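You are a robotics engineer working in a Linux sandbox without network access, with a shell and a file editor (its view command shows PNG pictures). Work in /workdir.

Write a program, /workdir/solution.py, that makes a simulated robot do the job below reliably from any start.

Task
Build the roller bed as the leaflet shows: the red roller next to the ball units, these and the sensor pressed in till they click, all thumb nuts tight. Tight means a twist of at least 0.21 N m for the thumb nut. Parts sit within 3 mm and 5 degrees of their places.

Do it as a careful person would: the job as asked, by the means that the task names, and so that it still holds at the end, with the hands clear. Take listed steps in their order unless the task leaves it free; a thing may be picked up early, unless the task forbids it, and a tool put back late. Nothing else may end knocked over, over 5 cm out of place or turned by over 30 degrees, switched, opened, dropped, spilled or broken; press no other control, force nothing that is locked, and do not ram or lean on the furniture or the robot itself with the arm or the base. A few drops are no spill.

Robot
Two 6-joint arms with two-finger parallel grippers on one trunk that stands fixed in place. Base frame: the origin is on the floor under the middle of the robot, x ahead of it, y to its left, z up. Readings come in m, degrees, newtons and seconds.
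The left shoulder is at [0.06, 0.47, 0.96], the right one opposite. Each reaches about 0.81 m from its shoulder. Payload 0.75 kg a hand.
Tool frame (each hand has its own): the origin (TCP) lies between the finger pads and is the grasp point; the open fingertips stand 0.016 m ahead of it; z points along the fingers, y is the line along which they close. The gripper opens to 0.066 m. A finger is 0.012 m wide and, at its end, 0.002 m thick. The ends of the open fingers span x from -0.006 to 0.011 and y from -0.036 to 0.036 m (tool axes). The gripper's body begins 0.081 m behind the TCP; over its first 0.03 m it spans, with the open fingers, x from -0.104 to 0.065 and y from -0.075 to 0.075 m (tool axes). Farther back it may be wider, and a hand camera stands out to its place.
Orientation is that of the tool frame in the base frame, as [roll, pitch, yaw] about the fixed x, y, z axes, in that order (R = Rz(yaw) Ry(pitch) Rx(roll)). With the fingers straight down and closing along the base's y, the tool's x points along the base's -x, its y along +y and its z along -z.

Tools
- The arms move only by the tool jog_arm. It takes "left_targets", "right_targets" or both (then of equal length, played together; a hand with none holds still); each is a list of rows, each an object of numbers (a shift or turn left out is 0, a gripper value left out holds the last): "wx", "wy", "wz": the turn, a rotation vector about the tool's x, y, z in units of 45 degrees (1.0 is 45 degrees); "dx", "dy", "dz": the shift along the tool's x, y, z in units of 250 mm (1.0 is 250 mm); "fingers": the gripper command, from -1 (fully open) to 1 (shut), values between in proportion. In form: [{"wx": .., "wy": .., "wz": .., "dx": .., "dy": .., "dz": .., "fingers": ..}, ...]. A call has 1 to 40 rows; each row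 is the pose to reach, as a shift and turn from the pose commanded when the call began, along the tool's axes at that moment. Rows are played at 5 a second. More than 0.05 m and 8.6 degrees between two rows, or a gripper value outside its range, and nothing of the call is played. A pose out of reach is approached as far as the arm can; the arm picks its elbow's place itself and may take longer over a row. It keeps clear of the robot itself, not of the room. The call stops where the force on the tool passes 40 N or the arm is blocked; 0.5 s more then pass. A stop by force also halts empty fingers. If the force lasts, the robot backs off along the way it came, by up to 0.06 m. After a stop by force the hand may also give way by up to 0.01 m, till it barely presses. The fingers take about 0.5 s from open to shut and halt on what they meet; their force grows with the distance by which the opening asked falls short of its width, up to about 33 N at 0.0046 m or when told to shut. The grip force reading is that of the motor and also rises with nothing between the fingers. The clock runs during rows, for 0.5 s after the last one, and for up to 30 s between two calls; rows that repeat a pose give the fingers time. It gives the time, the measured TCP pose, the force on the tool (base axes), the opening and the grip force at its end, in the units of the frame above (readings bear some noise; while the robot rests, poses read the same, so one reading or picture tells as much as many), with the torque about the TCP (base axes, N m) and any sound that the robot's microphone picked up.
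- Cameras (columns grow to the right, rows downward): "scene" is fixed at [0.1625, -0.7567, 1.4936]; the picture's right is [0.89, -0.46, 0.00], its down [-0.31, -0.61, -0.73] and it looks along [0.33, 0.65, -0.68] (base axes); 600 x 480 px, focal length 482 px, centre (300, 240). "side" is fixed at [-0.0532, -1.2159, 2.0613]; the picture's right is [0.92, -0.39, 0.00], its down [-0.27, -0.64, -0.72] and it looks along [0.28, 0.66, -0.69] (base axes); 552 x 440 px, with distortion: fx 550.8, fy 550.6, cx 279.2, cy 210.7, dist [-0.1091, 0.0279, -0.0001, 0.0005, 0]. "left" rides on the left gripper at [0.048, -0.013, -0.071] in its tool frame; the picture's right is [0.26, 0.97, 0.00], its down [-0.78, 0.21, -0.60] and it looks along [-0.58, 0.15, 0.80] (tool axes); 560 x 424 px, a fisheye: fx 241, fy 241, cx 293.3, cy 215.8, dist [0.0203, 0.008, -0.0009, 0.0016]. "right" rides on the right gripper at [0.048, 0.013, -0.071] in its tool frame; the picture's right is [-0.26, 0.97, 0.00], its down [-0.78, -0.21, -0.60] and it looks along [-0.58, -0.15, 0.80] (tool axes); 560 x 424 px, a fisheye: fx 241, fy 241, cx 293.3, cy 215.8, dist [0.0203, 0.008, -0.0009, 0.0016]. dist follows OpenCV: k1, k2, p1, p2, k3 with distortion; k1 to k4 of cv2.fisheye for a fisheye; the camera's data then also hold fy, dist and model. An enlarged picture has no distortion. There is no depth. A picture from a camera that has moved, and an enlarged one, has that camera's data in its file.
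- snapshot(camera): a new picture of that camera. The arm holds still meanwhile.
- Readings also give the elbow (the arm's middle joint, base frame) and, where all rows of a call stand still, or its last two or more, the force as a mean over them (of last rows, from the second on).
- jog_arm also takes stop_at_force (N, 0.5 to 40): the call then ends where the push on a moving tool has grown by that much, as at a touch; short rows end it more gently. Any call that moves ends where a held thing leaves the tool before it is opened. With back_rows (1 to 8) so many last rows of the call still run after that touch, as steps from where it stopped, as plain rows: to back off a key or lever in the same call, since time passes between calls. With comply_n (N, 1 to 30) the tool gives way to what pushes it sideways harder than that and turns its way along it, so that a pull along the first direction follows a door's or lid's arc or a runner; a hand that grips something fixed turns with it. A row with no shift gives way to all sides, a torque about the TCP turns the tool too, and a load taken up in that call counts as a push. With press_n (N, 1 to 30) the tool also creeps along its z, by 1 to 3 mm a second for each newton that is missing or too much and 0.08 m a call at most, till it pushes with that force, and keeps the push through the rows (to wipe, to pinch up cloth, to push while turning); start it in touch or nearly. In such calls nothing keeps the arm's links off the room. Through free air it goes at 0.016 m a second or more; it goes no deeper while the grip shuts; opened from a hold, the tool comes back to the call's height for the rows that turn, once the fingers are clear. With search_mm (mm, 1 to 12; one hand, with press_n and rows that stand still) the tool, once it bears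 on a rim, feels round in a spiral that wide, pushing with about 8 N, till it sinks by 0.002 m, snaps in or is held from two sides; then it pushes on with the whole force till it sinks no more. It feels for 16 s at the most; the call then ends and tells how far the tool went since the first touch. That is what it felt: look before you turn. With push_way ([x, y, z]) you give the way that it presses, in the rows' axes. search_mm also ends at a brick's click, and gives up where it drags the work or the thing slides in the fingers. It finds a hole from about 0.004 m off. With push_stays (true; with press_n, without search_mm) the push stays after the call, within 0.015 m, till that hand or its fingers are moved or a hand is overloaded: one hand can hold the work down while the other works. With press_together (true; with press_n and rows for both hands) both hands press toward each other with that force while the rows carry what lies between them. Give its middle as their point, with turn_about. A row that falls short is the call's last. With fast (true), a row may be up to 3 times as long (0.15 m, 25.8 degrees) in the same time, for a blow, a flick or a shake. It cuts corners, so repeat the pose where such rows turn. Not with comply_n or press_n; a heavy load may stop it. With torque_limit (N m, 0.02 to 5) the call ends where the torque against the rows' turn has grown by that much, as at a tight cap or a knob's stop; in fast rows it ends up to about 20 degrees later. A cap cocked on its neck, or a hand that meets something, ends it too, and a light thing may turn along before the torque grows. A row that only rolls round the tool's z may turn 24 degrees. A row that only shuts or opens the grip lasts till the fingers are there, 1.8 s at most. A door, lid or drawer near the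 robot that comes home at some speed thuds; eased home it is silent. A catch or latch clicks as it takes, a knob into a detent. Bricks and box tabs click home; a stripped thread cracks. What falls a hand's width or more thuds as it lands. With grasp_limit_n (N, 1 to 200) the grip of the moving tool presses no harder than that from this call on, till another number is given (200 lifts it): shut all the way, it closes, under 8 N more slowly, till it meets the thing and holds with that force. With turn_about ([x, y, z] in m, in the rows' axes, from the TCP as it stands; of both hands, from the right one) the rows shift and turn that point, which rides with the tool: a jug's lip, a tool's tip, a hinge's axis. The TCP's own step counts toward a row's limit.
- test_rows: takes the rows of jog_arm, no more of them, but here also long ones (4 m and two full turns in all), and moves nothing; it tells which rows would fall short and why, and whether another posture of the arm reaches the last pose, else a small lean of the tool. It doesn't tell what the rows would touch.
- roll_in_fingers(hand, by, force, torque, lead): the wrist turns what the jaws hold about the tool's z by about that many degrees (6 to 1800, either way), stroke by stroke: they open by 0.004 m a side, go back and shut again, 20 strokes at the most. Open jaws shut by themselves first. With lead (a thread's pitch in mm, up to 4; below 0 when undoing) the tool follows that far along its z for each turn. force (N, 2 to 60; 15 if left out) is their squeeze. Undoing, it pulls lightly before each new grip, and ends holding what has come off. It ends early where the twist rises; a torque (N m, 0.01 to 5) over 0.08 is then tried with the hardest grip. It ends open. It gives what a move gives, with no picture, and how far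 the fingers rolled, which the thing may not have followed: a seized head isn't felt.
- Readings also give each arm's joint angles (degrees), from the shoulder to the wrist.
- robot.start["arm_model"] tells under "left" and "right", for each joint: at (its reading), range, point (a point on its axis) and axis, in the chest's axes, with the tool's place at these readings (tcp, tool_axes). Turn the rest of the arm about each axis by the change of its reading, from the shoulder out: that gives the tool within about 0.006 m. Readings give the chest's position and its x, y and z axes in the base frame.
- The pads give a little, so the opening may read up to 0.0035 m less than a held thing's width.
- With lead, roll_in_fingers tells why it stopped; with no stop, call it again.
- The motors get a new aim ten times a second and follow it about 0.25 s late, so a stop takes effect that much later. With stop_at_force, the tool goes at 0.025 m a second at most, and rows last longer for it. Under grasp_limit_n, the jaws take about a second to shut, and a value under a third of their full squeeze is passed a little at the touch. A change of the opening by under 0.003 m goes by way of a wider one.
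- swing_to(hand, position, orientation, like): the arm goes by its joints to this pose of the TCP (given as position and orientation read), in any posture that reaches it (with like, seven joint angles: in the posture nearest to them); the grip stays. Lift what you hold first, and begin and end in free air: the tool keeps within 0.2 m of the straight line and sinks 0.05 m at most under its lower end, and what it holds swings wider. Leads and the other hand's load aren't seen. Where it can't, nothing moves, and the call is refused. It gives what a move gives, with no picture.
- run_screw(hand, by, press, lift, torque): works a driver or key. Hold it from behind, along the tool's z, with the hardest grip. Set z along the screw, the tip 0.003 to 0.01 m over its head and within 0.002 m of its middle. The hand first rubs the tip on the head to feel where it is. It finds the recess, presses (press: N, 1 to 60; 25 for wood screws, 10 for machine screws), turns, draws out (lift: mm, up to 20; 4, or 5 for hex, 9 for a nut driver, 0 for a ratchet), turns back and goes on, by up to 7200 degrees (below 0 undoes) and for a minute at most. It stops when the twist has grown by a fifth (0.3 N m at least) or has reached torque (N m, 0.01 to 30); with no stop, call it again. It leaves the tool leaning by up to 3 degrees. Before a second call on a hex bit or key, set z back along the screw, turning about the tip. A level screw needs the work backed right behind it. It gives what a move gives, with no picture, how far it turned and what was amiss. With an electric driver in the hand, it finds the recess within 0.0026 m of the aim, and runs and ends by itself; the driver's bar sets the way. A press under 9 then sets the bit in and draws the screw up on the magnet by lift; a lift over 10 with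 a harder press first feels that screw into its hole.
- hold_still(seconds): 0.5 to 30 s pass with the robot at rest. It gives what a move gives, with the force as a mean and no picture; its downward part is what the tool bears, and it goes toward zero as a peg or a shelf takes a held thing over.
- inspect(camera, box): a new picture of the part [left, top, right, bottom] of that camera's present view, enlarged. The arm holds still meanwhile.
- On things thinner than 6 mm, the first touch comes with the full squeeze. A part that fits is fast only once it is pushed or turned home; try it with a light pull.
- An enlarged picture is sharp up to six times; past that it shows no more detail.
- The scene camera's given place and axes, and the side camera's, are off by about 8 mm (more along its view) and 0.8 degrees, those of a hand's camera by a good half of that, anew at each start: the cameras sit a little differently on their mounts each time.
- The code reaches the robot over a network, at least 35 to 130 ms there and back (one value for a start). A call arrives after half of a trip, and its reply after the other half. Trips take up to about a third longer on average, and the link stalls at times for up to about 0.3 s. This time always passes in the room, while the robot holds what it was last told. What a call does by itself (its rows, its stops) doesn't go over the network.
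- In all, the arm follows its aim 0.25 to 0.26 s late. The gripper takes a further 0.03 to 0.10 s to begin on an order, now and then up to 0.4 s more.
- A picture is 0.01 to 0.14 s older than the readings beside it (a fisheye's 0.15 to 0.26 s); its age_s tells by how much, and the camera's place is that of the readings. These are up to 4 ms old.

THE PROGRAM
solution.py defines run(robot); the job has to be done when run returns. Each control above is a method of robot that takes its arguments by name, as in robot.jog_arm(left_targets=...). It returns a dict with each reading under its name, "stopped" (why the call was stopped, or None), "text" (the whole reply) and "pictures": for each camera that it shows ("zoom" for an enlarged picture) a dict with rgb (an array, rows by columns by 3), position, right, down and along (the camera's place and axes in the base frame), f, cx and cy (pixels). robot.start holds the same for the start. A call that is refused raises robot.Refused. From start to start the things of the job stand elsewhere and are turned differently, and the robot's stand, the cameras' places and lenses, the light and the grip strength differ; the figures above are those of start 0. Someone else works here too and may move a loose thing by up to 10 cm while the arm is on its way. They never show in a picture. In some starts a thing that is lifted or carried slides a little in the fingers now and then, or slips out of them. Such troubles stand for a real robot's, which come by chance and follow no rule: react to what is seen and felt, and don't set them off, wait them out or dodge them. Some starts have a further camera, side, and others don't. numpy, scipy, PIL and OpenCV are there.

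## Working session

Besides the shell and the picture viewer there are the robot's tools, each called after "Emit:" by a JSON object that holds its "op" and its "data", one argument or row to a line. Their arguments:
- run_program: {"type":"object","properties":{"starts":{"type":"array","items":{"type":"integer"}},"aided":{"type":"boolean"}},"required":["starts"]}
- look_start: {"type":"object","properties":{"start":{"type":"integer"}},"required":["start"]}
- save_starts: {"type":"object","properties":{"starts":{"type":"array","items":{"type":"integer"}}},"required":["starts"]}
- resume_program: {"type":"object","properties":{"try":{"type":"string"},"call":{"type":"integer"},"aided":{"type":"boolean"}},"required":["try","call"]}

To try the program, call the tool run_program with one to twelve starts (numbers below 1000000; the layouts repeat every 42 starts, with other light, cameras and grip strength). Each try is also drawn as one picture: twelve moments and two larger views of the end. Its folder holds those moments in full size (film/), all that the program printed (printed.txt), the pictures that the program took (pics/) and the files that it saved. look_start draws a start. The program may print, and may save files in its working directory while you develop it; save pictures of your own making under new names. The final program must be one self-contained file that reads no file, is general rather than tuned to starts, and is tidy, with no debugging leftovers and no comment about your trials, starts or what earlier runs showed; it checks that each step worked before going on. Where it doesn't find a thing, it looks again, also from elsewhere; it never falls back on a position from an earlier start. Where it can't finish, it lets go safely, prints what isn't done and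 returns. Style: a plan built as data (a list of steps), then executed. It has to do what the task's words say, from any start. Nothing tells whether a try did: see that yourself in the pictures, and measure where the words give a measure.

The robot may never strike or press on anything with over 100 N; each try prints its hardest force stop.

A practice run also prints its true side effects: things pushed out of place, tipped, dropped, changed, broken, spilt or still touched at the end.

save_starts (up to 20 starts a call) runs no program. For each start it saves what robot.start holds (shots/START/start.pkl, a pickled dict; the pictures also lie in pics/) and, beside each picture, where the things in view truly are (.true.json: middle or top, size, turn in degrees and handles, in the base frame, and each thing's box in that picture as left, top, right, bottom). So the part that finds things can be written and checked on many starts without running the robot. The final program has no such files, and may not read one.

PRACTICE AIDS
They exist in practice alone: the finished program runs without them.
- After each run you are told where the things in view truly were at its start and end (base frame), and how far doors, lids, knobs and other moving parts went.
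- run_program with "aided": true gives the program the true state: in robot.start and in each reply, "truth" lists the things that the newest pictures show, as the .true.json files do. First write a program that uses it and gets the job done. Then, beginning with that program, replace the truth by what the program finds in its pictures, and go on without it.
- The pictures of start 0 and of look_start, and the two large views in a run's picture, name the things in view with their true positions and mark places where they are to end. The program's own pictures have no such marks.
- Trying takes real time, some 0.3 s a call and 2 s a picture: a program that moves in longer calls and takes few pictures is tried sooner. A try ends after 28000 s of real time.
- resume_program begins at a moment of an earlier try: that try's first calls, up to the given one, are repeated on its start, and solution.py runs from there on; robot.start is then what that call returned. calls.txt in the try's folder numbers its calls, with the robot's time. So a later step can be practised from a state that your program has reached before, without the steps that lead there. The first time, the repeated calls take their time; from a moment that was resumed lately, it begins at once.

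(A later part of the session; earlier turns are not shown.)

```bash
cd /workdir; cat src/f_cell.py src/h_plan.py src/j_main.py
```

```text
# ---------------------------------------------------------------- the work cell: what is where, and moving about in it

WRIST_REACH = 0.598
# Where along the frame (mm), from how far (m), and aside, slant and roll (degrees).
CALIBRATION_VIEWS = [(60, 0.3, 0, 20, 0), (120, 0.22, -50, 45, -20), (100, 0.22, 45, 45, 35), (120, 0.22, 0, 60, 0),
                     (120, 0.22, 0, 25, -60), (120, 0.24, -20, 30, -130), (100, 0.24, 0, 25, 60),
                     (120, 0.24, 20, 30, 130)]


def leaning(azimuth, lean):
    """Fingers down, then leant so that they point along the azimuth; the jaws stay level."""
    return rot_z(azimuth) @ rot_y(-lean) @ DOWN


def pinch(point, turn):
    return pose(point - turn @ PAD, turn)


def within_reach(arm, T):
    """T, drawn toward the shoulder as far as the arm's length demands."""
    wrist = T[:3, 3] - T[:3, 2] * WRIST_TO_TCP - arm.shoulder
    return shifted(T, level(wrist) * min(0.0, np.sqrt(max(WRIST_REACH ** 2 - wrist[2] ** 2, 0)) - norm(wrist[:2])))


def viewpoint(arm, point, distance, azimuth, slant, roll, above):
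    """The tool pose that shows a point so far above the picture's middle, seen at a slant from the vertical."""
    sight = rot_z(azimuth) @ rot_y(-slant) @ -UP
    own = arm.mount[:3, :3] @ rot_x(above) @ UP
    turn = axes_from(sight, rot_z(azimuth)[:, 1]) @ rot_z(roll) @ axes_from(own, (0, 1.0, 0)).T
    return pose(point - sight * distance - turn @ arm.mount[:3, 3], turn)


def home(arm):
    return pose(arm.shoulder + (0.25, arm.side * 0.06, 0.06), DOWN)


class Cell:
    def __init__(self, robot):
        self.robot = robot
        self.left, self.right = self.arms = [Arm(robot, hand) for hand in HANDS]
        self.calibration = Calibration(self.arms)
        self.things = []
        self.held = {}

    @property
    def frame(self):
        return self.calibration.frame

    def on_frame(self, x, y, z):
        return apply(self.frame, np.array([x, y, z]) * MM)

    def other(self, arm):
        return self.right if arm is self.left else self.left

    def standing(self, but=()):
        """Everything that is not in a hand."""
        carried = [thing for thing, _ in self.held.values()]
        return [Thing(FRAME, self.frame)] + [t for t in self.things if t not in carried and t not in but]

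    def screens(self, thing=None):
        """What may hide a thing, or the frame, in a picture."""
        for arm, (carried, in_hand) in self.held.items():
            carried.pose = arm.tool @ in_hand
        if thing is None:
            return [(t.kind.shape, t.pose) for t in self.things
                    if t.kind.width and norm(t.middle - self.frame[:3, 3]) < 0.25]
        return [(t.kind.shape, t.pose) for t in self.things + [Thing(FRAME, self.frame)] if t is not thing
                and t.kind not in (LEAFLET, BACKDROP, DECK)
                and norm(t.middle - thing.middle) < t.kind.radius + thing.kind.radius + 0.04]

    def gaps(self, points, but=()):
        """The distances of points from the bench and what stands on it; 3 cm counts as plenty."""
        distances = np.minimum(points[:, 2] - BENCH, 0.03)
        low, high = points.min(0), points.max(0)
        for thing in self.standing(but):
            middle = thing.middle
            if norm(middle - np.clip(middle, low, high)) < thing.kind.radius + 0.03:
                distances = np.minimum(distances, thing.distance(points) - 0.004 * (thing.kind is LEAFLET))
        return distances

    def hand_room(self, T, opening):
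        points, berth = hand_points(round(opening / MM))
        return min(0.022, (self.gaps(apply(T, points)) - berth).min())

    def travel_room(self, arm, q, opening):
        T = arm.forward(q)
        room = self.hand_room(T, opening)
        if arm in self.held:
            thing, in_hand = self.held[arm]
            room = min(room, self.gaps(apply(T @ in_hand, thing.kind.skin)).min())
        return room

    def way_to(self, arm, T, opening):
        """Joint angles along a way to a pose that keeps off everything, by way of higher and nearer places."""
        ends = [arm.tool, T]
        q_ends = [arm.q, arm.joints_for(T)]
        least = [self.travel_room(arm, q, opening) for q in q_ends]
        for rise, back in ((0, 0), (0.04, 0), (0.09, 0), (0.06, 0.08), (0.16, 0.04), (0.12, 0.16), (0.25, 0.2)):
            vias = [arm.solve(within_reach(arm, shifted(E, (-back * (E[0, 3] > 0.4), 0, rise * (E[2, 3] < 1.0)))))
                    for E in ends if rise]
            corners = [q_ends[0]] + [q for q in vias if q is not None] + [q_ends[1]]
            path = []
            for a, b in zip(corners, corners[1:]):
                way = twist_between(arm.forward(a), arm.forward(b))
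                n = 1 + int(max(norm(way[:3]) / 0.03, np.abs(b - a).max() / (7 * DEG)))
                path += [a + (b - a) * k / n for k in range(1, n + 1)]

            def clear(q):
                place = arm.forward(q)[:3, 3]
                wanted = min(0.02, *(room - 2 * MM + 0.2 * norm(place - E[:3, 3]) for room, E in zip(least, ends)))
                return self.travel_room(arm, q, opening) >= wanted
            if all(clear(q) for q in path):
                return path
        raise Trouble(f"the {arm.hand} hand finds no free way")

    def travel(self, arm, T, opening=None, alone=True):
        if alone:
            self.park(self.other(arm))
        arm.anchor()
        path = self.way_to(arm, T, max(arm.opening, opening or 0))
        path.insert(-1, path[-1] + 0.3 * ((path[-2] if len(path) > 1 else arm.q) - path[-1]))
        arm.drift *= 0.5
        move({arm: arm.along(path, opening, rest=2)})
        if norm(arm.miss(T)) > 0.012 or np.abs(arm.q - path[-1]).max() > 20 * DEG:
            arm.anchored = False
            raise Trouble(f"the {arm.hand} arm did not get to where it was sent")

    def park(self, arm):
        if norm(arm.miss(home(arm))) > 0.03:
            self.travel(arm, home(arm), alone=False)

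    def nearer_arm(self, point):
        return self.left if point[1] > 0 else self.right

    def arm_at_hand(self, point):
        return min(self.arms, key=lambda arm: norm(arm.tool[:3, 3] - point) + norm(arm.shoulder - point))

    def face(self, arm, point, distance, aside=0, slant=15, roll=0, above=14):
        """Brings a hand's camera before a point, as near as can be to the view asked for (in degrees)."""
        changes = [(a, s, d) for a in (0, -25, 25, -50, 50) for s in (0, 10, -10, 20, 30, 40) for d in (0, 0.05, 0.12)]
        for a, s, d in sorted(changes, key=lambda c: abs(c[0]) / 20 + abs(c[1]) / 10 + c[2] / 0.04):
            T = viewpoint(arm, point, distance + d, heading(point - arm.shoulder) + (aside + a) * DEG,
                          (slant + s) * DEG, roll * DEG, above * DEG)
            if (arm.strain(T[None])[0] < 1.5 and self.hand_room(T, FULL_OPENING) > 0.02
                    and self.hand_room(shifted(T, -0.04 * UP), FULL_OPENING) > 0.015):
                return self.travel(arm, T, FULL_OPENING)
        raise Trouble(f"the {arm.hand} camera cannot be brought before a place")

    def calibrate(self):
        """Finds the frame, and learns from pictures of it where the hands and their cameras truly are."""
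        for arm in self.arms:
            arm.swing(arm.aim(arm.joints_for(home(arm))))
        set_fingers(self.arms, FULL_OPENING)
        for arm in self.arms:
            view = arm.look()
            view.usable[:] = 1
            self.calibration.sight_fingers(arm, view)
        pictures = [(self.right, self.find_frame(self.right))]
        self.things = [Thing(LEAFLET, pose(self.frame[:3, 3] + (0.09, y, 0))) for y in (-0.2, 0.2)]
        for arm in (self.right, self.left):
            for x, distance, aside, slant, roll in CALIBRATION_VIEWS:
                with contextlib.suppress(Trouble):
                    self.face(arm, self.on_frame(-arm.side * x, -15, 30), distance, -arm.side * aside, slant,
                              -arm.side * roll, 18)
                    pictures.append((arm, self.sight_frame(arm)))
        self.calibration.review(pictures)
        self.things += [Thing(BACKDROP, pose(self.frame[:3, 3])), Thing(DECK, np.eye(4))]
        for arm in self.arms:
            dbg("calibrated", arm.hand, arm.offsets / DEG, self.frame[:3, 3] * 1000, np.round(self.calibration.misfits))
            if sum(sighting[0] is arm for sighting in self.calibration.sightings) < 5:
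                raise Trouble(f"the {arm.hand} camera does not show the frame well enough")

    def find_frame(self, arm):
        for x, y, aside in ((0.52, -0.02, -12), (0.5, -0.15, 10), (0.5, 0.1, -20), (0.42, -0.02, 20)):
            guess = np.array([x, y, BENCH])
            self.face(arm, guess, 0.44, aside, 25, 0, 20)
            view = arm.look()
            poses = [pose(guess, rot_z(a * DEG)) for a in range(-106, -73, 4)]
            fits = [fit_edges([view], FRAME.shape, T, [0.02, 0.02, 0.015, 0.05, 0.05, 0.05], (8, 6, 5, 4, 3, 2))
                    for T in search_edges(view, FRAME.shape, poses, grid(0.16, 0.2, 0.008))[:4]]
            fit = max(fits, key=lambda fit: fit.score)
            dbg("first", fit.score, fit.count, fit.pose[:3, 3] * 1000)
            if fit.score > 0.55 and fit.count > 500:
                self.calibration.begin(fit.pose)
                self.calibration.add(arm, view, fit)
                return view
        raise Trouble("the frame is not to be seen")

    def sight_frame(self, arm, at=None, radius=0.05):
        view = arm.look(at, radius)
        self.calibration.sight_frame(arm, view, self.screens())
        keep(view, "frame", items=[("FRAME", self.frame)])
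        return view


# ---------------------------------------------------------------- choosing grips

SPIN_STEP = 7.5
SPINS = np.array([pose(turn=rot_z(a * DEG)) for a in np.arange(0, 360, SPIN_STEP)])
END_OVER_END = pose(turn=rot_x(np.pi))
LEVEL_AXIS = rot_x(np.pi / 2)
RELAY_COST = 2.5


class Seat:
    """A place for a thing (mm, in the frame's axes), and the heights above it at which the thing may catch."""

    def __init__(self, position, turn=None, ledges=()):
        self.pose, self.ledges = pose(np.multiply(position, MM), turn), [ledge * MM for ledge in ledges]
        self.holder = None


def hole(y):
    return Seat((HOLE_X, y, BLOCK_TOP - STEM), None, [STEM])


def slot(x):
    return Seat((x, 0, AXLE_HEIGHT), LEVEL_AXIS, [22])


def grip_on(kind, slant):
    """The tool's pose in the axes of a round thing that it grips at a slant (degrees) to the thing's axis."""
    turn = leaning(0, slant * DEG)
    if kind in ROLLERS:
        return pinch(turn[:, 2] * 4 * MM, turn)
    low, high = kind.shape.cylinders[0][3:]
    c, s = np.cos(slant * DEG), np.sin(slant * DEG)
    corner = (3.5 + 3.5 * abs(c) + 4.9 * abs(s)) * MM
    return pinch(UP * (low + corner if c > 0.55 else high - corner - MM if c < -0.55 else (low + high) / 2), turn)


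def backed(T, distance):
    """The tool's pose drawn upward, as straight as the jaws allow."""
    return shifted(T, distance * unit(UP - T[:3, 1] * T[2, 1]))


def spun(kind, T, grip, either_end):
    """The tool poses that hold a round thing so, all round its axis."""
    if abs(T[2, 2]) < 0.99:
        T = pose(T[:3, 3], axes_from(T[:3, 2], np.cross(UP, T[:3, 2])))
    ends = [np.eye(4), END_OVER_END] if either_end and kind in ROLLERS else [np.eye(4)]
    return np.concatenate([T @ end @ SPINS @ grip for end in ends])


class Planner(Lookout):
    """Works out how a thing is to be gripped, and where it has to be set down on its way."""

    def crowding(self, T, thing):
        """How cramped the open hand is round a thing (infinite if there is no room), and the opening to use."""
        for gap, least, extra in ((5.5, 1.0, 0), (3.5, 1.0, 1.0), (2.0, -0.5, LAST_RESORT)):
            opening = thing.kind.width + 2 * gap * MM
            points, berth = hand_points(round(opening / MM))
            gaps = self.gaps(np.vstack([apply(T, points), apply(backed(T, 0.02), points)]), [thing]) - np.tile(berth, 2)
            if gaps.min() > least * MM:
                return extra + np.log1p(0.25 * np.exp(-gaps / (3 * MM)).sum()), opening
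            if gaps.min() < -4 * MM:
                break
        return np.inf, None

    def effort(self, arm, poses):
        """The cost of many tool poses, obstacles aside."""
        raised = poses.copy()
        raised[:, 2, 3] += 0.04
        lean, roll = np.arccos(-0.999999 * poses[:, 2, 2]) / DEG, np.abs(np.arcsin(0.999999 * poses[:, 2, 1])) / DEG
        cost = arm.strain(poses) + 0.2 * arm.strain(raised) + (lean / 55) ** 2 + (roll / 28) ** 2
        return np.where((lean < 64) & (roll < 39), cost + LAST_RESORT * ((lean > 56) | (roll > 32)), np.inf)

    def best_of(self, arm, poses, thing):
        """Cost, pose and opening of the best among many tool poses at a thing."""
        best, efforts = (np.inf, None, None), self.effort(arm, poses)
        for k in np.argsort(efforts):
            if efforts[k] + 0.2 >= best[0]:
                break
            cost, opening = self.crowding(poses[k], thing)
            if efforts[k] + cost < best[0]:
                best = efforts[k] + cost, poses[k], opening
        return best

    def grips(self, thing, T, either_end=True):
        """For each arm and slant that will do, the best way to have the hand round the thing at this pose."""
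        kind = thing.kind
        table = {(arm, slant): self.best_of(arm, spun(kind, T, grip_on(kind, slant), either_end), thing)
                 for arm in self.arms for slant in range(-175, 181, 5) if kind in SMALL or abs(abs(slant) - 90) <= 45}
        return {key: entry for key, entry in table.items() if entry[0] < np.inf}

    def free_places(self, thing, turns, handy):
        """For each way to turn a thing, its pose on a spot of the bench that is near a handy place and has room."""
        kind, step, places = thing.kind, 5 * MM, []
        steps = grid(0.28, 0.6, step).reshape(113, -1, 3)
        spots = np.r_[self.frame[:2, 3], BENCH] + steps
        room = np.min([t.distance(spots.reshape(-1, 3) + 0.008 * UP, 0.04) for t in self.standing([thing])], axis=0)
        on_bench = (np.abs(steps[..., 0] + 0.025) < 0.16) & (np.abs(steps[..., 1]) < 0.52)
        for turn in turns:
            outline = np.round((kind.skin - kind.middle) @ turn[1::-1].T / step).astype(np.int32)
            footprint = cv2.fillConvexPoly(np.zeros((41, 41), np.uint8), cv2.convexHull(outline + 20), 1)
            least = cv2.erode(room.reshape(on_bench.shape), footprint) * on_bench
            best = np.argmin(np.linalg.norm(spots[..., :2] - handy, axis=-1) - 8 * least + 9 * (least < 0.012))
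            places.append(laid(kind, turn, spots.reshape(-1, 3)[best]))
        return places

    def stations(self, thing):
        """Seats on free parts of the bench where a thing can be set down and gripped anew."""
        turns = [rot_z(a * DEG) @ LEVEL_AXIS for a in range(0, 180 if thing.kind in ROLLERS else 360, 45)]
        places = [inv(self.frame) @ T for handy in ((0.25, 0), (0.42, 0.36 * np.sign(thing.middle[1])))
                  for T in self.free_places(thing, turns + [np.eye(3)] * (thing.kind in SMALL), handy)]
        return [Seat(T[:3, 3] / MM, T[:3, :3]) for T in places]

    def bridges(self, roller):
        """Seats across the two rails that lie before the frame, where one hand can leave a roller for the other."""
        seats, y = [], -165
        for x in range(-160, 161, 40):
            seat = Seat((x, y, RAIL_HEIGHT + 16), LEVEL_AXIS)
            halves = [np.array([self.on_frame(x + aside, y + end * d, RAIL_HEIGHT) for d in range(12, 56, 4)])
                      for end in (-1, 1) for aside in (-30, 30)]
            room = self.gaps(apply(self.frame @ seat.pose, roller.kind.skin) + 8 * MM * UP, [roller]).min()
            if room > 4 * MM and all(self.gaps(half, [roller]).min() < 2 * MM for half in halves):
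                seats.append(seat)
        return seats

    def over_free_spot(self, arm):
        """A tool pose, leaning as now, that has the held thing a little above a free part of the bench."""
        thing, in_hand = self.held[arm]
        turns = (SPINS @ arm.tool @ in_hand)[:, :3, :3]
        for handy in ((0.42, 0.25), (0.42, 0.45), (0.55, 0.4), (0.35, 0.1)):
            poses = np.array(self.free_places(thing, turns, np.multiply(handy, (1, arm.side))))
            cost, T, _ = self.best_of(arm, pose(6 * MM * UP) @ poses @ inv(in_hand), thing)
            if cost < LAST_RESORT:
                return shifted(T, 0.015 * UP)
        raise Trouble(f"there is no room to lay the {thing.kind.name} down")

    def next_leg(self, thing, goals, legs_so_far):
        """Arm, tool pose and opening for picking a thing up, and the seat to take it to next."""
        def leg(before, after):
            return min(((before[key][0] + after[key][0], key) for key in before if key in after),
                       key=lambda item: item[0], default=(np.inf, None))

        here = self.grips(thing, thing.pose, False)
        tables = {goal: self.grips(thing, self.frame @ goal.pose) for goal in goals}
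        to_go, relay = dict.fromkeys(goals, 0.0), RELAY_COST * (1 + legs_so_far)
        if here and min(leg(here, table)[0] for table in tables.values()) > relay + 2.5:
            stops = self.stations(thing) + (self.bridges(thing) if thing.kind in ROLLERS else [])
            for seat in stops:
                tables[seat], to_go[seat] = self.grips(thing, self.frame @ seat.pose), np.inf
            for seat in 3 * stops:
                to_go[seat] = relay + min(leg(tables[seat], tables[other])[0] + to_go[other] for other in tables)
        seat = min(tables, key=lambda seat: leg(here, tables[seat])[0] + to_go[seat])
        cost, key = leg(here, tables[seat])
        if cost + to_go[seat] == np.inf:
            dbg("no leg", len(here), [len(t) for t in tables.values()], thing.pose)
            raise Trouble(f"there is no room to grip the {thing.kind.name}")
        dbg("leg", thing.kind.name, key[0].hand, key[1], "cost %.1f+%.1f" % (here[key][0], tables[seat][key][0]), "then %.1f" % to_go[seat], seat.pose[:3, 3] / MM, seat.pose[:3, 2])
        return key[0], here[key][1], here[key][2], seat

    def rail_grip(self, arm, rail, poses, cants=(0,)):
        """Cost, tool pose in the rail's axes and opening of a grip that serves one arm at all these poses."""
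        ways = [(x, skew, lean, shallow, flip, cant) for x in (155, 140, 125, 105) for lean in range(0, 51, 5)
                for skew in ((0, 8, 15, 20, 25) if x == 155 else (0,)) for shallow in (0, 2.6)
                for flip in (0, np.pi) for cant in cants]
        grips = np.array([pinch(np.array([-arm.side * x, 0, 8.5 + 2.5 * min(lean / 35, 1) + shallow]) * MM,
                                rot_x(cant * DEG) @ leaning((arm.side * (skew - 90) + 90) * DEG, lean * DEG)
                                @ rot_z(flip)) for x, skew, lean, shallow, flip, cant in ways])
        efforts = np.array([(skew / 12) ** 2 + abs(x - 130) / 80 + shallow + (cant / 10) ** 2
                            for x, skew, _, shallow, _, cant in ways])
        efforts += sum(self.effort(arm, T @ grips) for T in poses)
        best = np.inf, None, None
        for k in np.argsort(efforts):
            if efforts[k] >= best[0]:
                break
            costs, openings = zip(*(self.crowding(T @ grips[k], rail) for T in poses))
            if efforts[k] + sum(costs) < best[0]:
                best = efforts[k] + sum(costs), grips[k], min(openings)
                way = ways[k]
        if poses[0] is rail.pose: dbg("rail grip", arm.hand, best[0] < np.inf and way, "%.1f" % best[0])
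        return best

    def strokes(self, nut, seated):
        """Arm, grip and range of spin (degrees) in which a nut on its stud is best turned."""
        best, T = (np.inf,), pose(seated[:3, 3])
        for arm in self.arms:
            for slant in range(-10, 51, 5):
                poses = T @ SPINS @ grip_on(NUT, slant)
                costs = [effort + self.crowding(P, nut)[0] if effort < np.inf else effort
                         for P, effort in zip(poses, self.effort(arm, poses))]
                for first in range(len(SPINS)):
                    for steps in (3, 9, 15, 21, 27):
                        cost = max((costs + costs)[first:first + steps + 1]) + 25 / steps
                        if cost < best[0]:
                            best = cost, arm, grip_on(NUT, slant), SPIN_STEP * first, SPIN_STEP * (first + steps)
        if best[0] == np.inf:
            raise Trouble("there is no room to turn the nut")
        dbg("strokes", best[1].hand, "%.1f slant %.0f" % (best[0], np.arcsin(best[2][0, 2]) / DEG), best[3:])
        return best[1:]


# ---------------------------------------------------------------- the plan

ATTEMPTS = 10


class Step:
    """What is to be done, by which skill, with which kind of part, and where."""

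    def __init__(self, name, skill, kind=None, seat=None):
        self.name, self.skill, self.kind, self.seat = name, skill, kind, seat
        self.attempts, self.ran = 0, False

    @property
    def done(self):
        return self.seat.holder is not None if self.seat else self.ran

    def carry_out(self, fitter):
        self.attempts += 1
        self.skill(fitter, *((self.kind, self.seat) if self.seat else ()))
        self.ran = True


def make_plan():
    sides, ends = (("far", 1), ("near", -1)), (("left", -1), ("right", 1))
    return [
        Step("find the frame", Fitter.calibrate),
        Step("find the leaflet", Fitter.find_leaflet),
        Step("find the parts", Fitter.find_parts),
        Step("press in the sensor", Fitter.fit_peg, SENSOR, hole(0)),
        *(Step(f"press in the {name} ball unit", Fitter.fit_peg, BALL_UNIT, hole(side * HOLE_Y))
          for name, side in sides),
        Step("lay in the red roller", Fitter.fit_roller, RED_ROLLER, slot(SLOTS[0])),
        *(Step(f"lay in steel roller {k}", Fitter.fit_roller, STEEL_ROLLER, slot(x))
          for k, x in enumerate(SLOTS[1:], 1)),
        *(Step(f"put on the {name} guide rail", Fitter.fit_rail, RAIL,
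               Seat((0, side * STUD_Y, WALL_TOP), None, [STUD_TOP - WALL_TOP, RAIL_HEIGHT])) for name, side in sides),
        *(Step(f"tighten the {name} {which} thumb nut", Fitter.fit_nut, NUT,
               Seat((end * STUD_X, side * STUD_Y, NUT_SEAT))) for name, side in sides for which, end in ends),
    ]


def run(robot):
    robot = Spy(robot)
    fitter, plan = Fitter(robot), make_plan()
    mishaps = (Trouble, robot.Refused, ValueError, cv2.error)
    while step := next((step for step in plan if not step.done), None):
        if step.attempts == ATTEMPTS:
            break
        try:
            dbg("STEP", step.name)
            robot.fitter = fitter
            step.carry_out(fitter)
        except mishaps as mishap:
            print(f"{step.name}: {mishap}")
            dbg("TROUBLE", mishap, *([__import__("traceback").format_exc()] * (not isinstance(mishap, Trouble))))
            with contextlib.suppress(*mishaps):
                fitter.recover([(step.kind, step.seat) for step in plan if step.seat])
    for withdraw in (fitter.free_hands, lambda: fitter.park(fitter.left), lambda: fitter.park(fitter.right)):
        with contextlib.suppress(*mishaps):
            withdraw()
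    undone = [step.name for step in plan if not step.done]
    print("Not done: " + "; ".join(undone) if undone else "The roller bed is built.")
```

```bash
cd /workdir; cat src/g_sight.py
```

```text
# ---------------------------------------------------------------- finding things

# What lies about, in the order in which it is sought, with its length, width and surround on the chart (mm).
STOCK = {RAIL: (330, 20, 8), RED_ROLLER: (118, 30, 10), STEEL_ROLLER: (116, 20, 12), BOARD: (210, 140, 14),
         REST: (245, 130, 14), NUT: (20, 20, 10), SENSOR: (20, 20, 10), BALL_UNIT: (20, 20, 10)}


def speckle(patch):
    """How much a patch of colours changes in all directions at once, as where round steel mirrors the room."""
    down, right = np.gradient(patch, axis=(0, 1))
    a, b, c = (cv2.blur(product.sum(2), (3, 3)) for product in (down * down, down * right, right * right))
    return np.sqrt(np.maximum((a + c) / 2 - np.hypot((a - c) / 2, b), 0))


class Chart:
    """The bench from above, pieced together from views, without what the leaflet hides."""

    PIXEL = 2 * MM

    def __init__(self, views, frame, leaflet):
        x, y = np.meshgrid(np.arange(-0.246, 0.32, self.PIXEL), np.arange(-0.634, 0.635, self.PIXEL))
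        self.points = frame[:3, 3] + np.stack([x, y, 0 * x + 0.016], -1)
        self.tints, self.light = np.full(x.shape, GREEN), np.ones(x.shape, np.float32)
        self.sights, self.speckle, best = 0 * self.points + UP, np.zeros(x.shape), np.zeros(x.shape)
        wedge = [(x, y, z) for x, z in ((-0.008, 0), (0.115, 0.28), (0.21, 0.28), (0.21, 0)) for y in (-0.222, 0.222)]
        for view in views:
            view.blank(apply(leaflet.pose, wedge))
            pixels, sights = view.project(self.points), unit(view.position - self.points)
            steep = view.shows(pixels) * sights[..., 2]
            better, best = steep > np.maximum(best, 0.55), np.maximum(best, steep)
            self.sights[better] = sights[better]
            light = cv2.GaussianBlur(view.rgb[..., 1], (0, 0), 1)
            bench = light[view.tints == GREEN]
            self.tints[better] = sample(view.tints, pixels, cv2.INTER_NEAREST)[better]
            self.light[better] = sample(light, pixels)[better] / (np.median(bench) if len(bench) > 5000 else 130)
            self.speckle[better] = speckle(sample(view.smooth(1.2), pixels))[better]
        self.seen = best > 0.55

    def evidence(self, kind):
        """How much each pixel looks like that kind of thing."""
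        plain = (self.tints == kind.colour).astype(np.float32)
        if kind in (BOARD, REST):
            return (plain * (self.light < 0.7) + (self.tints != GREEN)) / 2
        if kind is RAIL:
            return plain * (self.light > 0.85)
        if kind.colour != GREY:
            return cv2.morphologyEx(plain, cv2.MORPH_CLOSE, np.ones((7, 7)))
        return cv2.morphologyEx(plain, cv2.MORPH_OPEN, np.ones((2, 2))) * (0.3 + np.clip(self.light - 0.5, 0, 1))

    def marks(self, kind, yaws):
        """For each heading, how much each pixel looks like the middle of such a thing."""
        length, width, rim = np.array(STOCK[kind]) * MM / self.PIXEL
        u, v = np.meshgrid(*[np.arange(-int(kind.radius / self.PIXEL) - 12, int(kind.radius / self.PIXEL) + 13)] * 2)
        if kind is BALL_UNIT:
            disc, glints = np.hypot(u, v) < 0.56 * width, self.speckle * np.isin(self.tints, (GREY, GREEN))
            return [1 / cv2.filter2D(15 / (glints + 1), -1, disc / disc.sum())]
        evidence, marks = self.evidence(kind).astype(np.float32), []
        for yaw in yaws:
            c, s = np.cos(yaw), np.sin(yaw)
            beyond = np.maximum(np.abs(u * c + v * s) - length / 2, np.abs(v * c - u * s) - width / 2)
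            inside, around = beyond <= 0, (beyond > 1) & (beyond <= 1 + rim)
            marks.append(cv2.filter2D(evidence, -1, inside / inside.sum() - around / around.sum()))
        return marks

    def guesses(self, kind):
        """Place, line of sight, heading and mark of each spot where such a thing may lie, the likeliest first."""
        yaws = np.arange(0, 180, 180 if kind in SMALL else 2 if kind is RAIL else 5) * DEG
        marks = self.marks(kind, yaws)
        best, turn = np.max(marks, 0), np.argmax(marks, 0)
        peaks = np.argwhere((best > 0.12) & self.seen & (best >= cv2.dilate(best, np.ones((11, 11)))))
        peaks = sorted(map(tuple, peaks), key=lambda at: -best[at])
        return [(self.points[at], self.sights[at], yaws[turn[at]], best[at]) for at in peaks]


def laid(kind, turn, place):
    """The pose of a thing that is turned so and rests on that place."""
    middle = turn @ kind.middle
    return pose(place - (middle[0], middle[1], (kind.skin @ turn[2]).min()), turn)


def ways_to_lie(kind, yaw, propped):
    if kind in SMALL:
        return [rot_z(azimuth) @ rot_y(tilt) @ rot_z(phase * DEG) for tilt in np.arange(0, 181, 22.5) * DEG
                for azimuth in np.linspace(0, 2 * np.pi, max(1, round(16 * np.sin(tilt))), endpoint=False)
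                for phase in ((0, 22.5) if kind is NUT else (0,))]
    slopes = np.arange(-3, 4) * 0.01 / kind.radius if propped else [0]
    return [rot_z(yaw + (more + half) * DEG) @ rot_y(np.pi / 2 * (kind in ROLLERS) + slope) for slope in slopes
            for more in (-3, -1.5, 0, 1.5, 3) for half in ((0, 180) if kind is BOARD else (0,))]


def on_ray(point, sight, height):
    return point + sight * (height - point[2]) / sight[2]


def likeness(view, kind, T):
    """How well the colours in the picture suit such a thing in that pose (0 to 1)."""
    painted, eye = np.zeros_like(view.usable), apply(inv(T), view.position)[2]
    for k, solid in sorted(enumerate(kind.solids), key=lambda s: -abs(eye - np.clip(eye, *np.sort(s[1][:, 2])[[0, -1]]))):
        view.paint(painted, apply(T, solid), 1 if k else 2)
    rim = 1 + 2 * int(0.1 * np.sqrt(np.count_nonzero(painted))) * (kind.colour != GREY)
    rows, columns = np.nonzero(cv2.dilate(painted, np.ones((rim, rim))) * view.usable)
    if len(rows) < 30:
        return 0.0
    has, should = view.tints[rows, columns] == kind.colour, painted[rows, columns] == 2
    if kind.colour == GREY:
        return min(1.0, has.mean() / 0.4)
    return (has & should).sum() / max((has | should).sum(), 1)


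def gleam(view, kind, T):
    """How well the picture shows a steel roller's streaks of light or a ball unit's glints in that pose (0 to 1)."""
    middle = apply(T, kind.middle)
    if kind is STEEL_ROLLER:
        view, facing = view.at_scale(middle, 3.5), heading(apply(inv(T), view.position))
        z, a = np.meshgrid(np.linspace(-55, 55, 56), facing + np.linspace(-65, 65, 11) * DEG)
        pixels = view.project(apply(T, np.stack([16 * np.cos(a), 16 * np.sin(a), z], -1) * MM))
        patch = sample(view.smooth(0.8), pixels)[:, view.shows(pixels).all(0)]
        if patch.shape[1] < 15:
            return 0.0
        across = np.median(np.abs(np.diff(np.median(patch[..., 0], axis=1))))
        along = np.linalg.norm(patch[:, 2:] - patch[:, :-2], axis=-1).mean()
        return float(np.interp(across / (along + 1e-3), (1.1, 2.2), (0, 1)))
    if kind is BALL_UNIT:
        view = view.at_scale(middle, 1.5)
        square = middle + grid(0.012, 0.012, 0.0015) @ rot_between(UP, unit(view.position - middle)).T
        glints = speckle(sample(view.smooth(0.8), view.project(square).reshape(17, 17, 2))).ravel()
        return min(1.0, np.percentile(glints[np.linalg.norm(square - middle, axis=1) < 0.011], 30) / 6)
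    return 1.0


def match(view, kind, poses, reach, spread, others=(), tries=3, credit=lambda fit: 1.0):
    """The best fit of a thing in a view, from poses that may be so far off."""
    middle = apply(poses[0], kind.middle)
    coarse, fine = view.at_scale(middle, 2.0 if kind in SMALL else 1.0), view.at_scale(middle, 3.5)
    fits = []
    for T in search_edges(coarse, kind.shape, poses, grid(reach, reach, 1.5 * MM), 2)[:tries]:
        fit = fit_edges([coarse], kind.shape, T, spread, (4, 3, 2, 2), others)
        if fine is not coarse:
            fit = fit_edges([fine], kind.shape, T, spread, (4, 3, 2), others, fit.pose)
        fit.edges, fit.colours, fit.credit = fit.score, likeness(fine, kind, fit.pose), credit(fit)  # dev
        fit.score *= likeness(fine, kind, fit.pose) * min(1.0, fit.count / 40) * credit(fit)
        fits.append(fit)
    return max(fits, key=lambda fit: fit.score)


def without_edges_of(others, view, point):
    """A copy of a view in which the edges of known things near a point do not count."""
    rest, scale = copy.copy(view), view.focal[0] / ((point - view.position) @ view.pose[:3, 2])
    rest.usable, rest._reduced = view.usable.copy(), {}
    for shape, T in others:
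        _, pixels, normals = visible_edges(view, shape, T)
        along = normals[:, ::-1] * [1, -1] * shape.spacing * scale / 2
        cv2.polylines(rest.usable, np.int32(np.stack([pixels - along, pixels + along], 1) + 0.5), False, 0,
                      round(3 * MM * scale))
    return rest


def spread_of(shift, height, tilt, yaw=None):
    return np.r_[shift * MM, shift * MM, height * MM, np.array([tilt, tilt, yaw or tilt]) * DEG]


def loose_spread(kind):
    return spread_of(4, 3, 12) if kind in SMALL else spread_of(6, 3, 4 if kind in ROLLERS else 0.7, 3)


def squared(kind, T):
    """The pose, set quite upright, upside down or on its side where it nearly is."""
    axis = T[:3, 2]
    if abs(axis[2]) > np.cos((11 if kind in SMALL else 2.5) * DEG):
        axis = UP * np.sign(axis[2])
    elif kind in SMALL and abs(axis[2]) < np.sin(7 * DEG):
        axis = level(axis)
    return turned_about(T, apply(T, kind.middle), rot_between(T[:3, 2], axis))


def shown(view, thing):
    """The share of a thing that lies within a picture."""
    return view.shows(view.project(apply(thing.pose, thing.kind.skin))).mean()


def best_views(views, thing):
    views = [view for view in views if shown(view, thing) > 0.4]
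    return sorted(views, key=lambda view: -shown(view, thing) - unit(view.position - thing.middle)[2])[:2]


class Lookout(Cell):
    """Keeps track of where the loose things are."""

    def __init__(self, robot):
        super().__init__(robot)
        self.leaflet = self.astray = None
        self.sought_in_vain, self.surveys = [], 0

    def loose(self, kind=None):
        return [t for t in self.standing() if t.kind in STOCK and kind in (None, t.kind) and not t.built_in]

    def lacking(self, kind):
        return kind.count - sum(thing.kind is kind for thing in self.things)

    def misses_at(self, kind, point):
        return sum(k is kind and norm((p - point)[:2]) < 0.025 for k, p in self.sought_in_vain)

    def missed(self, thing, complaint):
        """Notes that a thing was not where it was sought, and gives the trouble to be raised."""
        self.astray = thing
        self.sought_in_vain.append((thing.kind, thing.middle))
        return Trouble(f"the {thing.kind.name} {complaint}")

    def find_leaflet(self):
        guess = self.frame[:3, 3] + (0.17, 0, 0)
        poses = [pose(guess, rot_z(a * DEG)) for a in range(-28, 29, 4)]
        for arm, aside, least in ((self.left, 20, 0.75), (self.right, -20, 0.7), (self.right, 0, 0.6), (self.left, 0, 0.55)):
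            self.face(arm, guess + (0.03, arm.side * 0.05, 0.08), 0.45, aside, 55, 0, 25)
            view = self.sight_frame(arm)
            fit = max((fit_edges([view], LEAFLET.shape, T, spread_of(20, 1, 0.2, 6), (8, 6, 4, 3, 2))
                       for T in search_edges(view, LEAFLET.shape, poses, grid(0.12, 0.24, 0.008))[:4]),
                      key=lambda fit: fit.score)
            dbg("leaflet", fit.score, fit.count, fit.pose[:3, 3])
            if fit.score > least and fit.count > 70:
                self.leaflet = Thing(LEAFLET, fit.pose)
                self.things = [t for t in self.things if t.kind is not LEAFLET] + [self.leaflet]
                return
        raise Trouble("the leaflet is not to be seen")

    def ground(self, point):
        """The height at which something would come to lie there."""
        column = np.array([(point[0], point[1], BENCH + z * MM) for z in range(62)])
        filled = np.arange(62) == 0
        for thing in self.standing():
            if not thing.kind.width:
                filled |= thing.distance(column, MM) < 0.6 * MM
        return column[filled, 2].max()

    def levels(self, kind, point):
        """The levels that such a thing may rest on near a point."""
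        heights = [self.ground(point + step) for step in grid(0.012, 0.012, 0.012)] if kind.width else [BENCH]
        on_rails = {BENCH + RAIL_HEIGHT * MM for rail in self.loose(RAIL) if kind in SMALL + ROLLERS
                    and rail.distance([np.r_[point[:2], BENCH]], 0.1)[0] < 0.4 * kind.radius}
        return sorted({min(heights), max(heights)} | on_rails)

    def may_be_propped(self, kind, point):
        """Whether a part near that point may have fallen onto the frame."""
        beyond = np.abs(apply(inv(self.frame), point)[:2]) - FRAME.high[:2]
        return self.surveys > 0 and kind.width > 0 and beyond.max() < 0.01 + kind.radius / 2

    def ways_at(self, kind, point, sight, yaw, propped):
        """The poses that a thing may have whose middle is near a line of sight."""
        heights = self.levels(kind, point)
        poses = [laid(kind, turn, np.r_[point[:2], z]) for turn in ways_to_lie(kind, yaw, propped)
                 for z in heights + [BENCH + z * MM for z in (22, 38, 54) if propped]]
        if kind in PEGS and heights[-1] > BENCH:
            poses.append(pose(np.r_[point[:2], heights[-1] - STEM * MM]))
        middles = [apply(T, kind.middle) for T in poses]
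        return [shifted(T, on_ray(point, sight, middle[2]) - middle + along * T[:3, 2])
                for T, middle in zip(poses, middles) for along in ((0, -0.014, 0.014) if kind in ROLLERS else (0,))]

    def rested(self, kind, T, view):
        """A pose seen in a view, slid along the line of sight onto the level that it is near."""
        T = squared(kind, T)
        middle, foot = apply(T, kind.middle), apply(T, kind.skin)[:, 2].min()
        heights = self.levels(kind, middle)
        if kind in PEGS and heights[-1] > BENCH + STEM * MM and T[2, 2] > 0.99:
            heights.append(heights[-1] - STEM * MM)
        rise, sight = min((z - foot for z in heights), key=abs), view.position - middle
        return shifted(T, sight * rise / sight[2]) if abs(rise) < 9 * MM else T

    def find_parts(self):
        while self.surveys < 3 and any(self.lacking(kind) for kind in STOCK):
            self.survey()

    def survey(self, near=None):
        """Looks the bench over, from a given place outward, till no part is missing; each time from other sides."""
        places = [self.frame[:3, 3] + (x, y, 0.01) for k, y in enumerate((0.55, 0.33, 0.11, -0.11, -0.33, -0.55))
                  for x in (-0.17, 0.02, 0.2)[::(-1) ** k]]
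        batches, views = [places], []
        if near is not None:
            order = sorted(range(len(places)), key=lambda k: norm(places[k] - near))
            batches = [[near]] + [[places[k] for k in sorted(part)] for part in (order[:4], order[4:])]
        aside, slant = ((0, 8), (40, 16), (-40, 16))[self.surveys % 3]
        for batch, least in zip(batches, (0.5, 0.45, 0.34)[-len(batches):]):
            for place in batch:
                arm = self.nearer_arm(place)
                with contextlib.suppress(Trouble):
                    self.face(arm, place, 0.41, aside, slant, 0, 27)
                    views.append(arm.look(place, 0.175))
                    keep(views[-1], "tile", frame=self.frame, leaflet=self.leaflet.pose)
            if near is None:
                self.refine_leaflet(views)
            self.take_stock(views, least)
            if not any(self.lacking(kind) for kind in STOCK):
                break
        self.surveys += 1

    def refine_leaflet(self, views):
        coarse = [view.at_scale(view.on_plane(view.centre, BENCH), 0.6) for view in views]
        fit = fit_edges(coarse, LEAFLET.shape, self.leaflet.pose, spread_of(10, 0.5, 0.1, 3), (8, 6, 4, 3, 2))
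        dbg("leaflet refined", fit.score, fit.count, tw(self.leaflet.pose, fit.pose))
        if fit.score > 0.5:
            self.leaflet.pose = fit.pose

    def take_stock(self, views, least):
        """Brings the list of things up to date as far as these views reach."""
        chart = Chart(views, self.frame, self.leaflet)
        for thing in self.loose():
            showing = [view for view in best_views(views, thing) if shown(view, thing) > 0.9]
            if showing and all(self.refit(thing, view).score < 0.4 for view in showing):
                dbg("stock drops", thing.kind.name, thing.middle)
                self.things.remove(thing)
        for kind in filter(self.lacking, STOCK):
            found, tried = [], collections.Counter()
            for point, sight, yaw, mark in chart.guesses(kind):
                turn = rot_z(yaw) @ rot_y(np.pi / 2 * (kind in ROLLERS))
                rough = Thing(kind, pose(point - turn @ kind.middle, turn))
                doubt = self.doubt(rough, sight)
                tried[doubt] += 1
                if doubt == np.inf or tried[doubt] > self.lacking(kind) + 6 \
                        or sum(score > 0.6 for _, score, _, _ in found) >= self.lacking(kind) + 1:
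                    continue
                fits = [(self.recognise(rough, sight, view, 0.009), view) for view in best_views(views, rough)]
                for fit, view in sorted(fits, key=lambda item: item[0].score)[-1:]:
                    thing = Thing(kind, self.rested(kind, fit.pose, view))
                    misses = self.misses_at(kind, thing.middle)
                    score = fit.score - 0.25 * (kind not in SMALL + ROLLERS) - doubt - 0.1 * misses * (least > 0.4)
                    found.append((score + 0.4 * min(mark, 1) - 0.15 * misses, score, thing, view))
            for _, score, thing, view in sorted(found, key=lambda item: -item[0]):
                sight = unit(view.position - thing.middle)
                if self.lacking(kind) and score > least and self.doubt(thing, sight) < np.inf:
                    self.things.append(thing)
                    dbg("stock", kind.name, "%.2f" % score, thing.middle * 1000, thing.pose[2, 2].round(2))

    def doubt(self, thing, sight):
        """How much the known things speak against a thing being what is seen along that line."""
        kind, point = thing.kind, thing.middle
        ray = on_ray(point, sight, BENCH + np.arange(15, 76, 6)[:, None] * MM)
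        if any(t.kind is kind and t.distance(ray).min() < 2 * MM for t in self.standing()):
            return np.inf
        rivals = [t for t in self.standing() if t.kind in (FRAME, LEAFLET) or bool(t.kind.width) == bool(kind.width)]
        rivals = [t for t in rivals if t.distance(ray[:5]).min() < (8 if kind.colour == GREY else 2) * MM
                  and (t.kind is not RAIL or kind not in SMALL and abs(t.axis @ thing.axis) > 0.97)]
        if self.may_be_propped(kind, point) and all(t.kind is FRAME or t.built_in for t in rivals):
            return 0.08 * bool(rivals and kind.colour == GREY)
        return np.inf if rivals else 0.0

    def recognise(self, thing, sight, view, reach):
        """Fits a loose thing that lies somehow near a line of sight through its supposed middle."""
        def credit(fit):
            """A thing near the frame has to be in plain view and to rest on something, not in it."""
            if not propped:
                return gleam(view, kind, fit.pose)
            skin, slide = apply(fit.pose, kind.skin), unit(view.position - thing.middle)
            gap = min(abs(self.gaps(skin + slide * s * MM, [thing]).min()) for s in range(-9, 13, 3))
            share = fit.count / len(kind.shape.points) / (0.4 if kind in SMALL else 0.65)
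            return gleam(view, kind, fit.pose) * np.exp(-(gap / (6 * MM)) ** 2) * min(1.0, share)

        kind, others, propped = thing.kind, self.screens(thing), self.may_be_propped(thing.kind, thing.middle)
        yaw, rest = heading(thing.axis), without_edges_of(others, view, thing.middle)
        poses = self.ways_at(kind, thing.middle, sight, yaw, False) + [thing.pose] * (thing in self.things)
        fit = match(rest if kind is BALL_UNIT else view, kind, poses, reach, loose_spread(kind), others, 8, credit)
        if propped and fit.score < 0.85:
            poses = self.ways_at(kind, thing.middle, sight, yaw, True)
            rival = match(rest, kind, poses, reach, loose_spread(kind), others, 12, credit)
            return rival if rival.score > fit.score + 0.05 else fit
        return fit

    def refit(self, thing, view, reach=0.012, spread=None):
        """Fits a thing near where it is believed to be."""
        if spread is None:
            spread = spread_of(4, 2, 3) if thing.kind in SMALL else spread_of(4, 2, 1, 2)
        phases = (0, 15, 30) if thing.kind is NUT else (0,)
        poses = [thing.pose @ pose(turn=rot_z(phase * DEG)) for phase in phases]
        return match(view, thing.kind, poses, reach, spread, self.screens(thing), 2)

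    def glance(self, arm, at, but=None):
        """Checks that the things round a place have not been moved."""
        view = self.sight_frame(arm) if Thing(FRAME, self.frame).distance([at], 0.1)[0] < 0.1 else arm.look()
        for thing in self.loose():
            kind = thing.kind
            if thing is not but and norm(thing.middle - view.position) < 0.3 + kind.radius / 2 \
                    and shown(view, thing) > 0.9 - 2 * kind.radius:
                fit = self.refit(thing, view)
                if fit.score < 0.4:
                    fit = self.refit(thing, arm.look(thing.middle, kind.radius + 0.03), 0.015, loose_spread(kind))
                if fit.score < 0.3 and self.misses_at(kind, thing.middle) < 2:
                    keep(view, "glance", items=[(NAMES[id(kind)], thing.pose)])
                    raise self.missed(thing, "has been moved")
                if fit.score > 0.5 and thing.distance([at], 0.1)[0] < 0.1:
                    thing.pose = self.rested(kind, fit.pose, view)

    def study(self, thing):
        """Looks closely at a loose thing, from more sides if need be, to tell just how it lies."""
        kind, arm, misses = thing.kind, self.nearer_arm(thing.middle), self.misses_at(thing.kind, thing.middle)
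        views, likely, score = [], [], 0
        sides = [(40, 32), (-45, 32), (0, 15)] if kind in SMALL else [(10, 15), (50, 32), (-45, 32)]
        for aside, slant in np.roll(sides, misses, axis=0):
            self.face(arm, thing.middle, 0.17 + 1.2 * kind.radius, arm.side * aside, slant, 0, 20)
            views.append(arm.look(thing.middle, kind.radius + 0.025))
            fit = self.recognise(thing, UP, views[-1], 0.015)
            dbg("study", kind.name, "%.2f %.2f %.2f" % (fit.edges, fit.colours, fit.credit), tw(thing.pose, fit.pose)[:3], fit.pose[:3, 2])
            keep(views[-1], "study", items=[(NAMES[id(kind)], fit.pose)])
            likely.append(fit.pose)
            T, score = fit.pose, fit.score
            if len(views) > 1:
                score, T = max((self.judge(thing, rival, views) for rival in likely), key=lambda item: item[0])
            if score < 0.15 or score > 0.6 and (kind not in SMALL or abs(T[2, 2]) > 0.99 or len(views) > 1):
                break
        if score < 0.45 - 0.04 * min(misses, 3):
            raise self.missed(thing, "is not where it was")
        thing.pose = self.rested(kind, T, views[-1])
        self.glance(arm, thing.middle, thing)

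    def judge(self, thing, T, views):
        """How well a pose of a thing suits the better two views, and the pose with their mean turn."""
        fits = [match(view, thing.kind, [T], 0.009, spread_of(4, 2, 5, 12), self.screens(thing)) for view in views]
        second, first = sorted(fits, key=lambda fit: fit.score)[-2:]
        turn = rot_between(first.pose[:3, 2], unit(first.pose[:3, 2] + second.pose[:3, 2]))
        return (first.score + second.score) / 2, turned_about(first.pose, apply(first.pose, thing.kind.middle), turn)

    def seek(self, thing):
        """Finds a thing anew that is no longer known to be where it was."""
        self.things.remove(thing)
        self.survey(np.r_[thing.middle[:2], BENCH + 0.01])
        for found in self.loose(thing.kind):
            if norm(found.middle - thing.middle) < 0.02:
                found.tries = thing.tries
```

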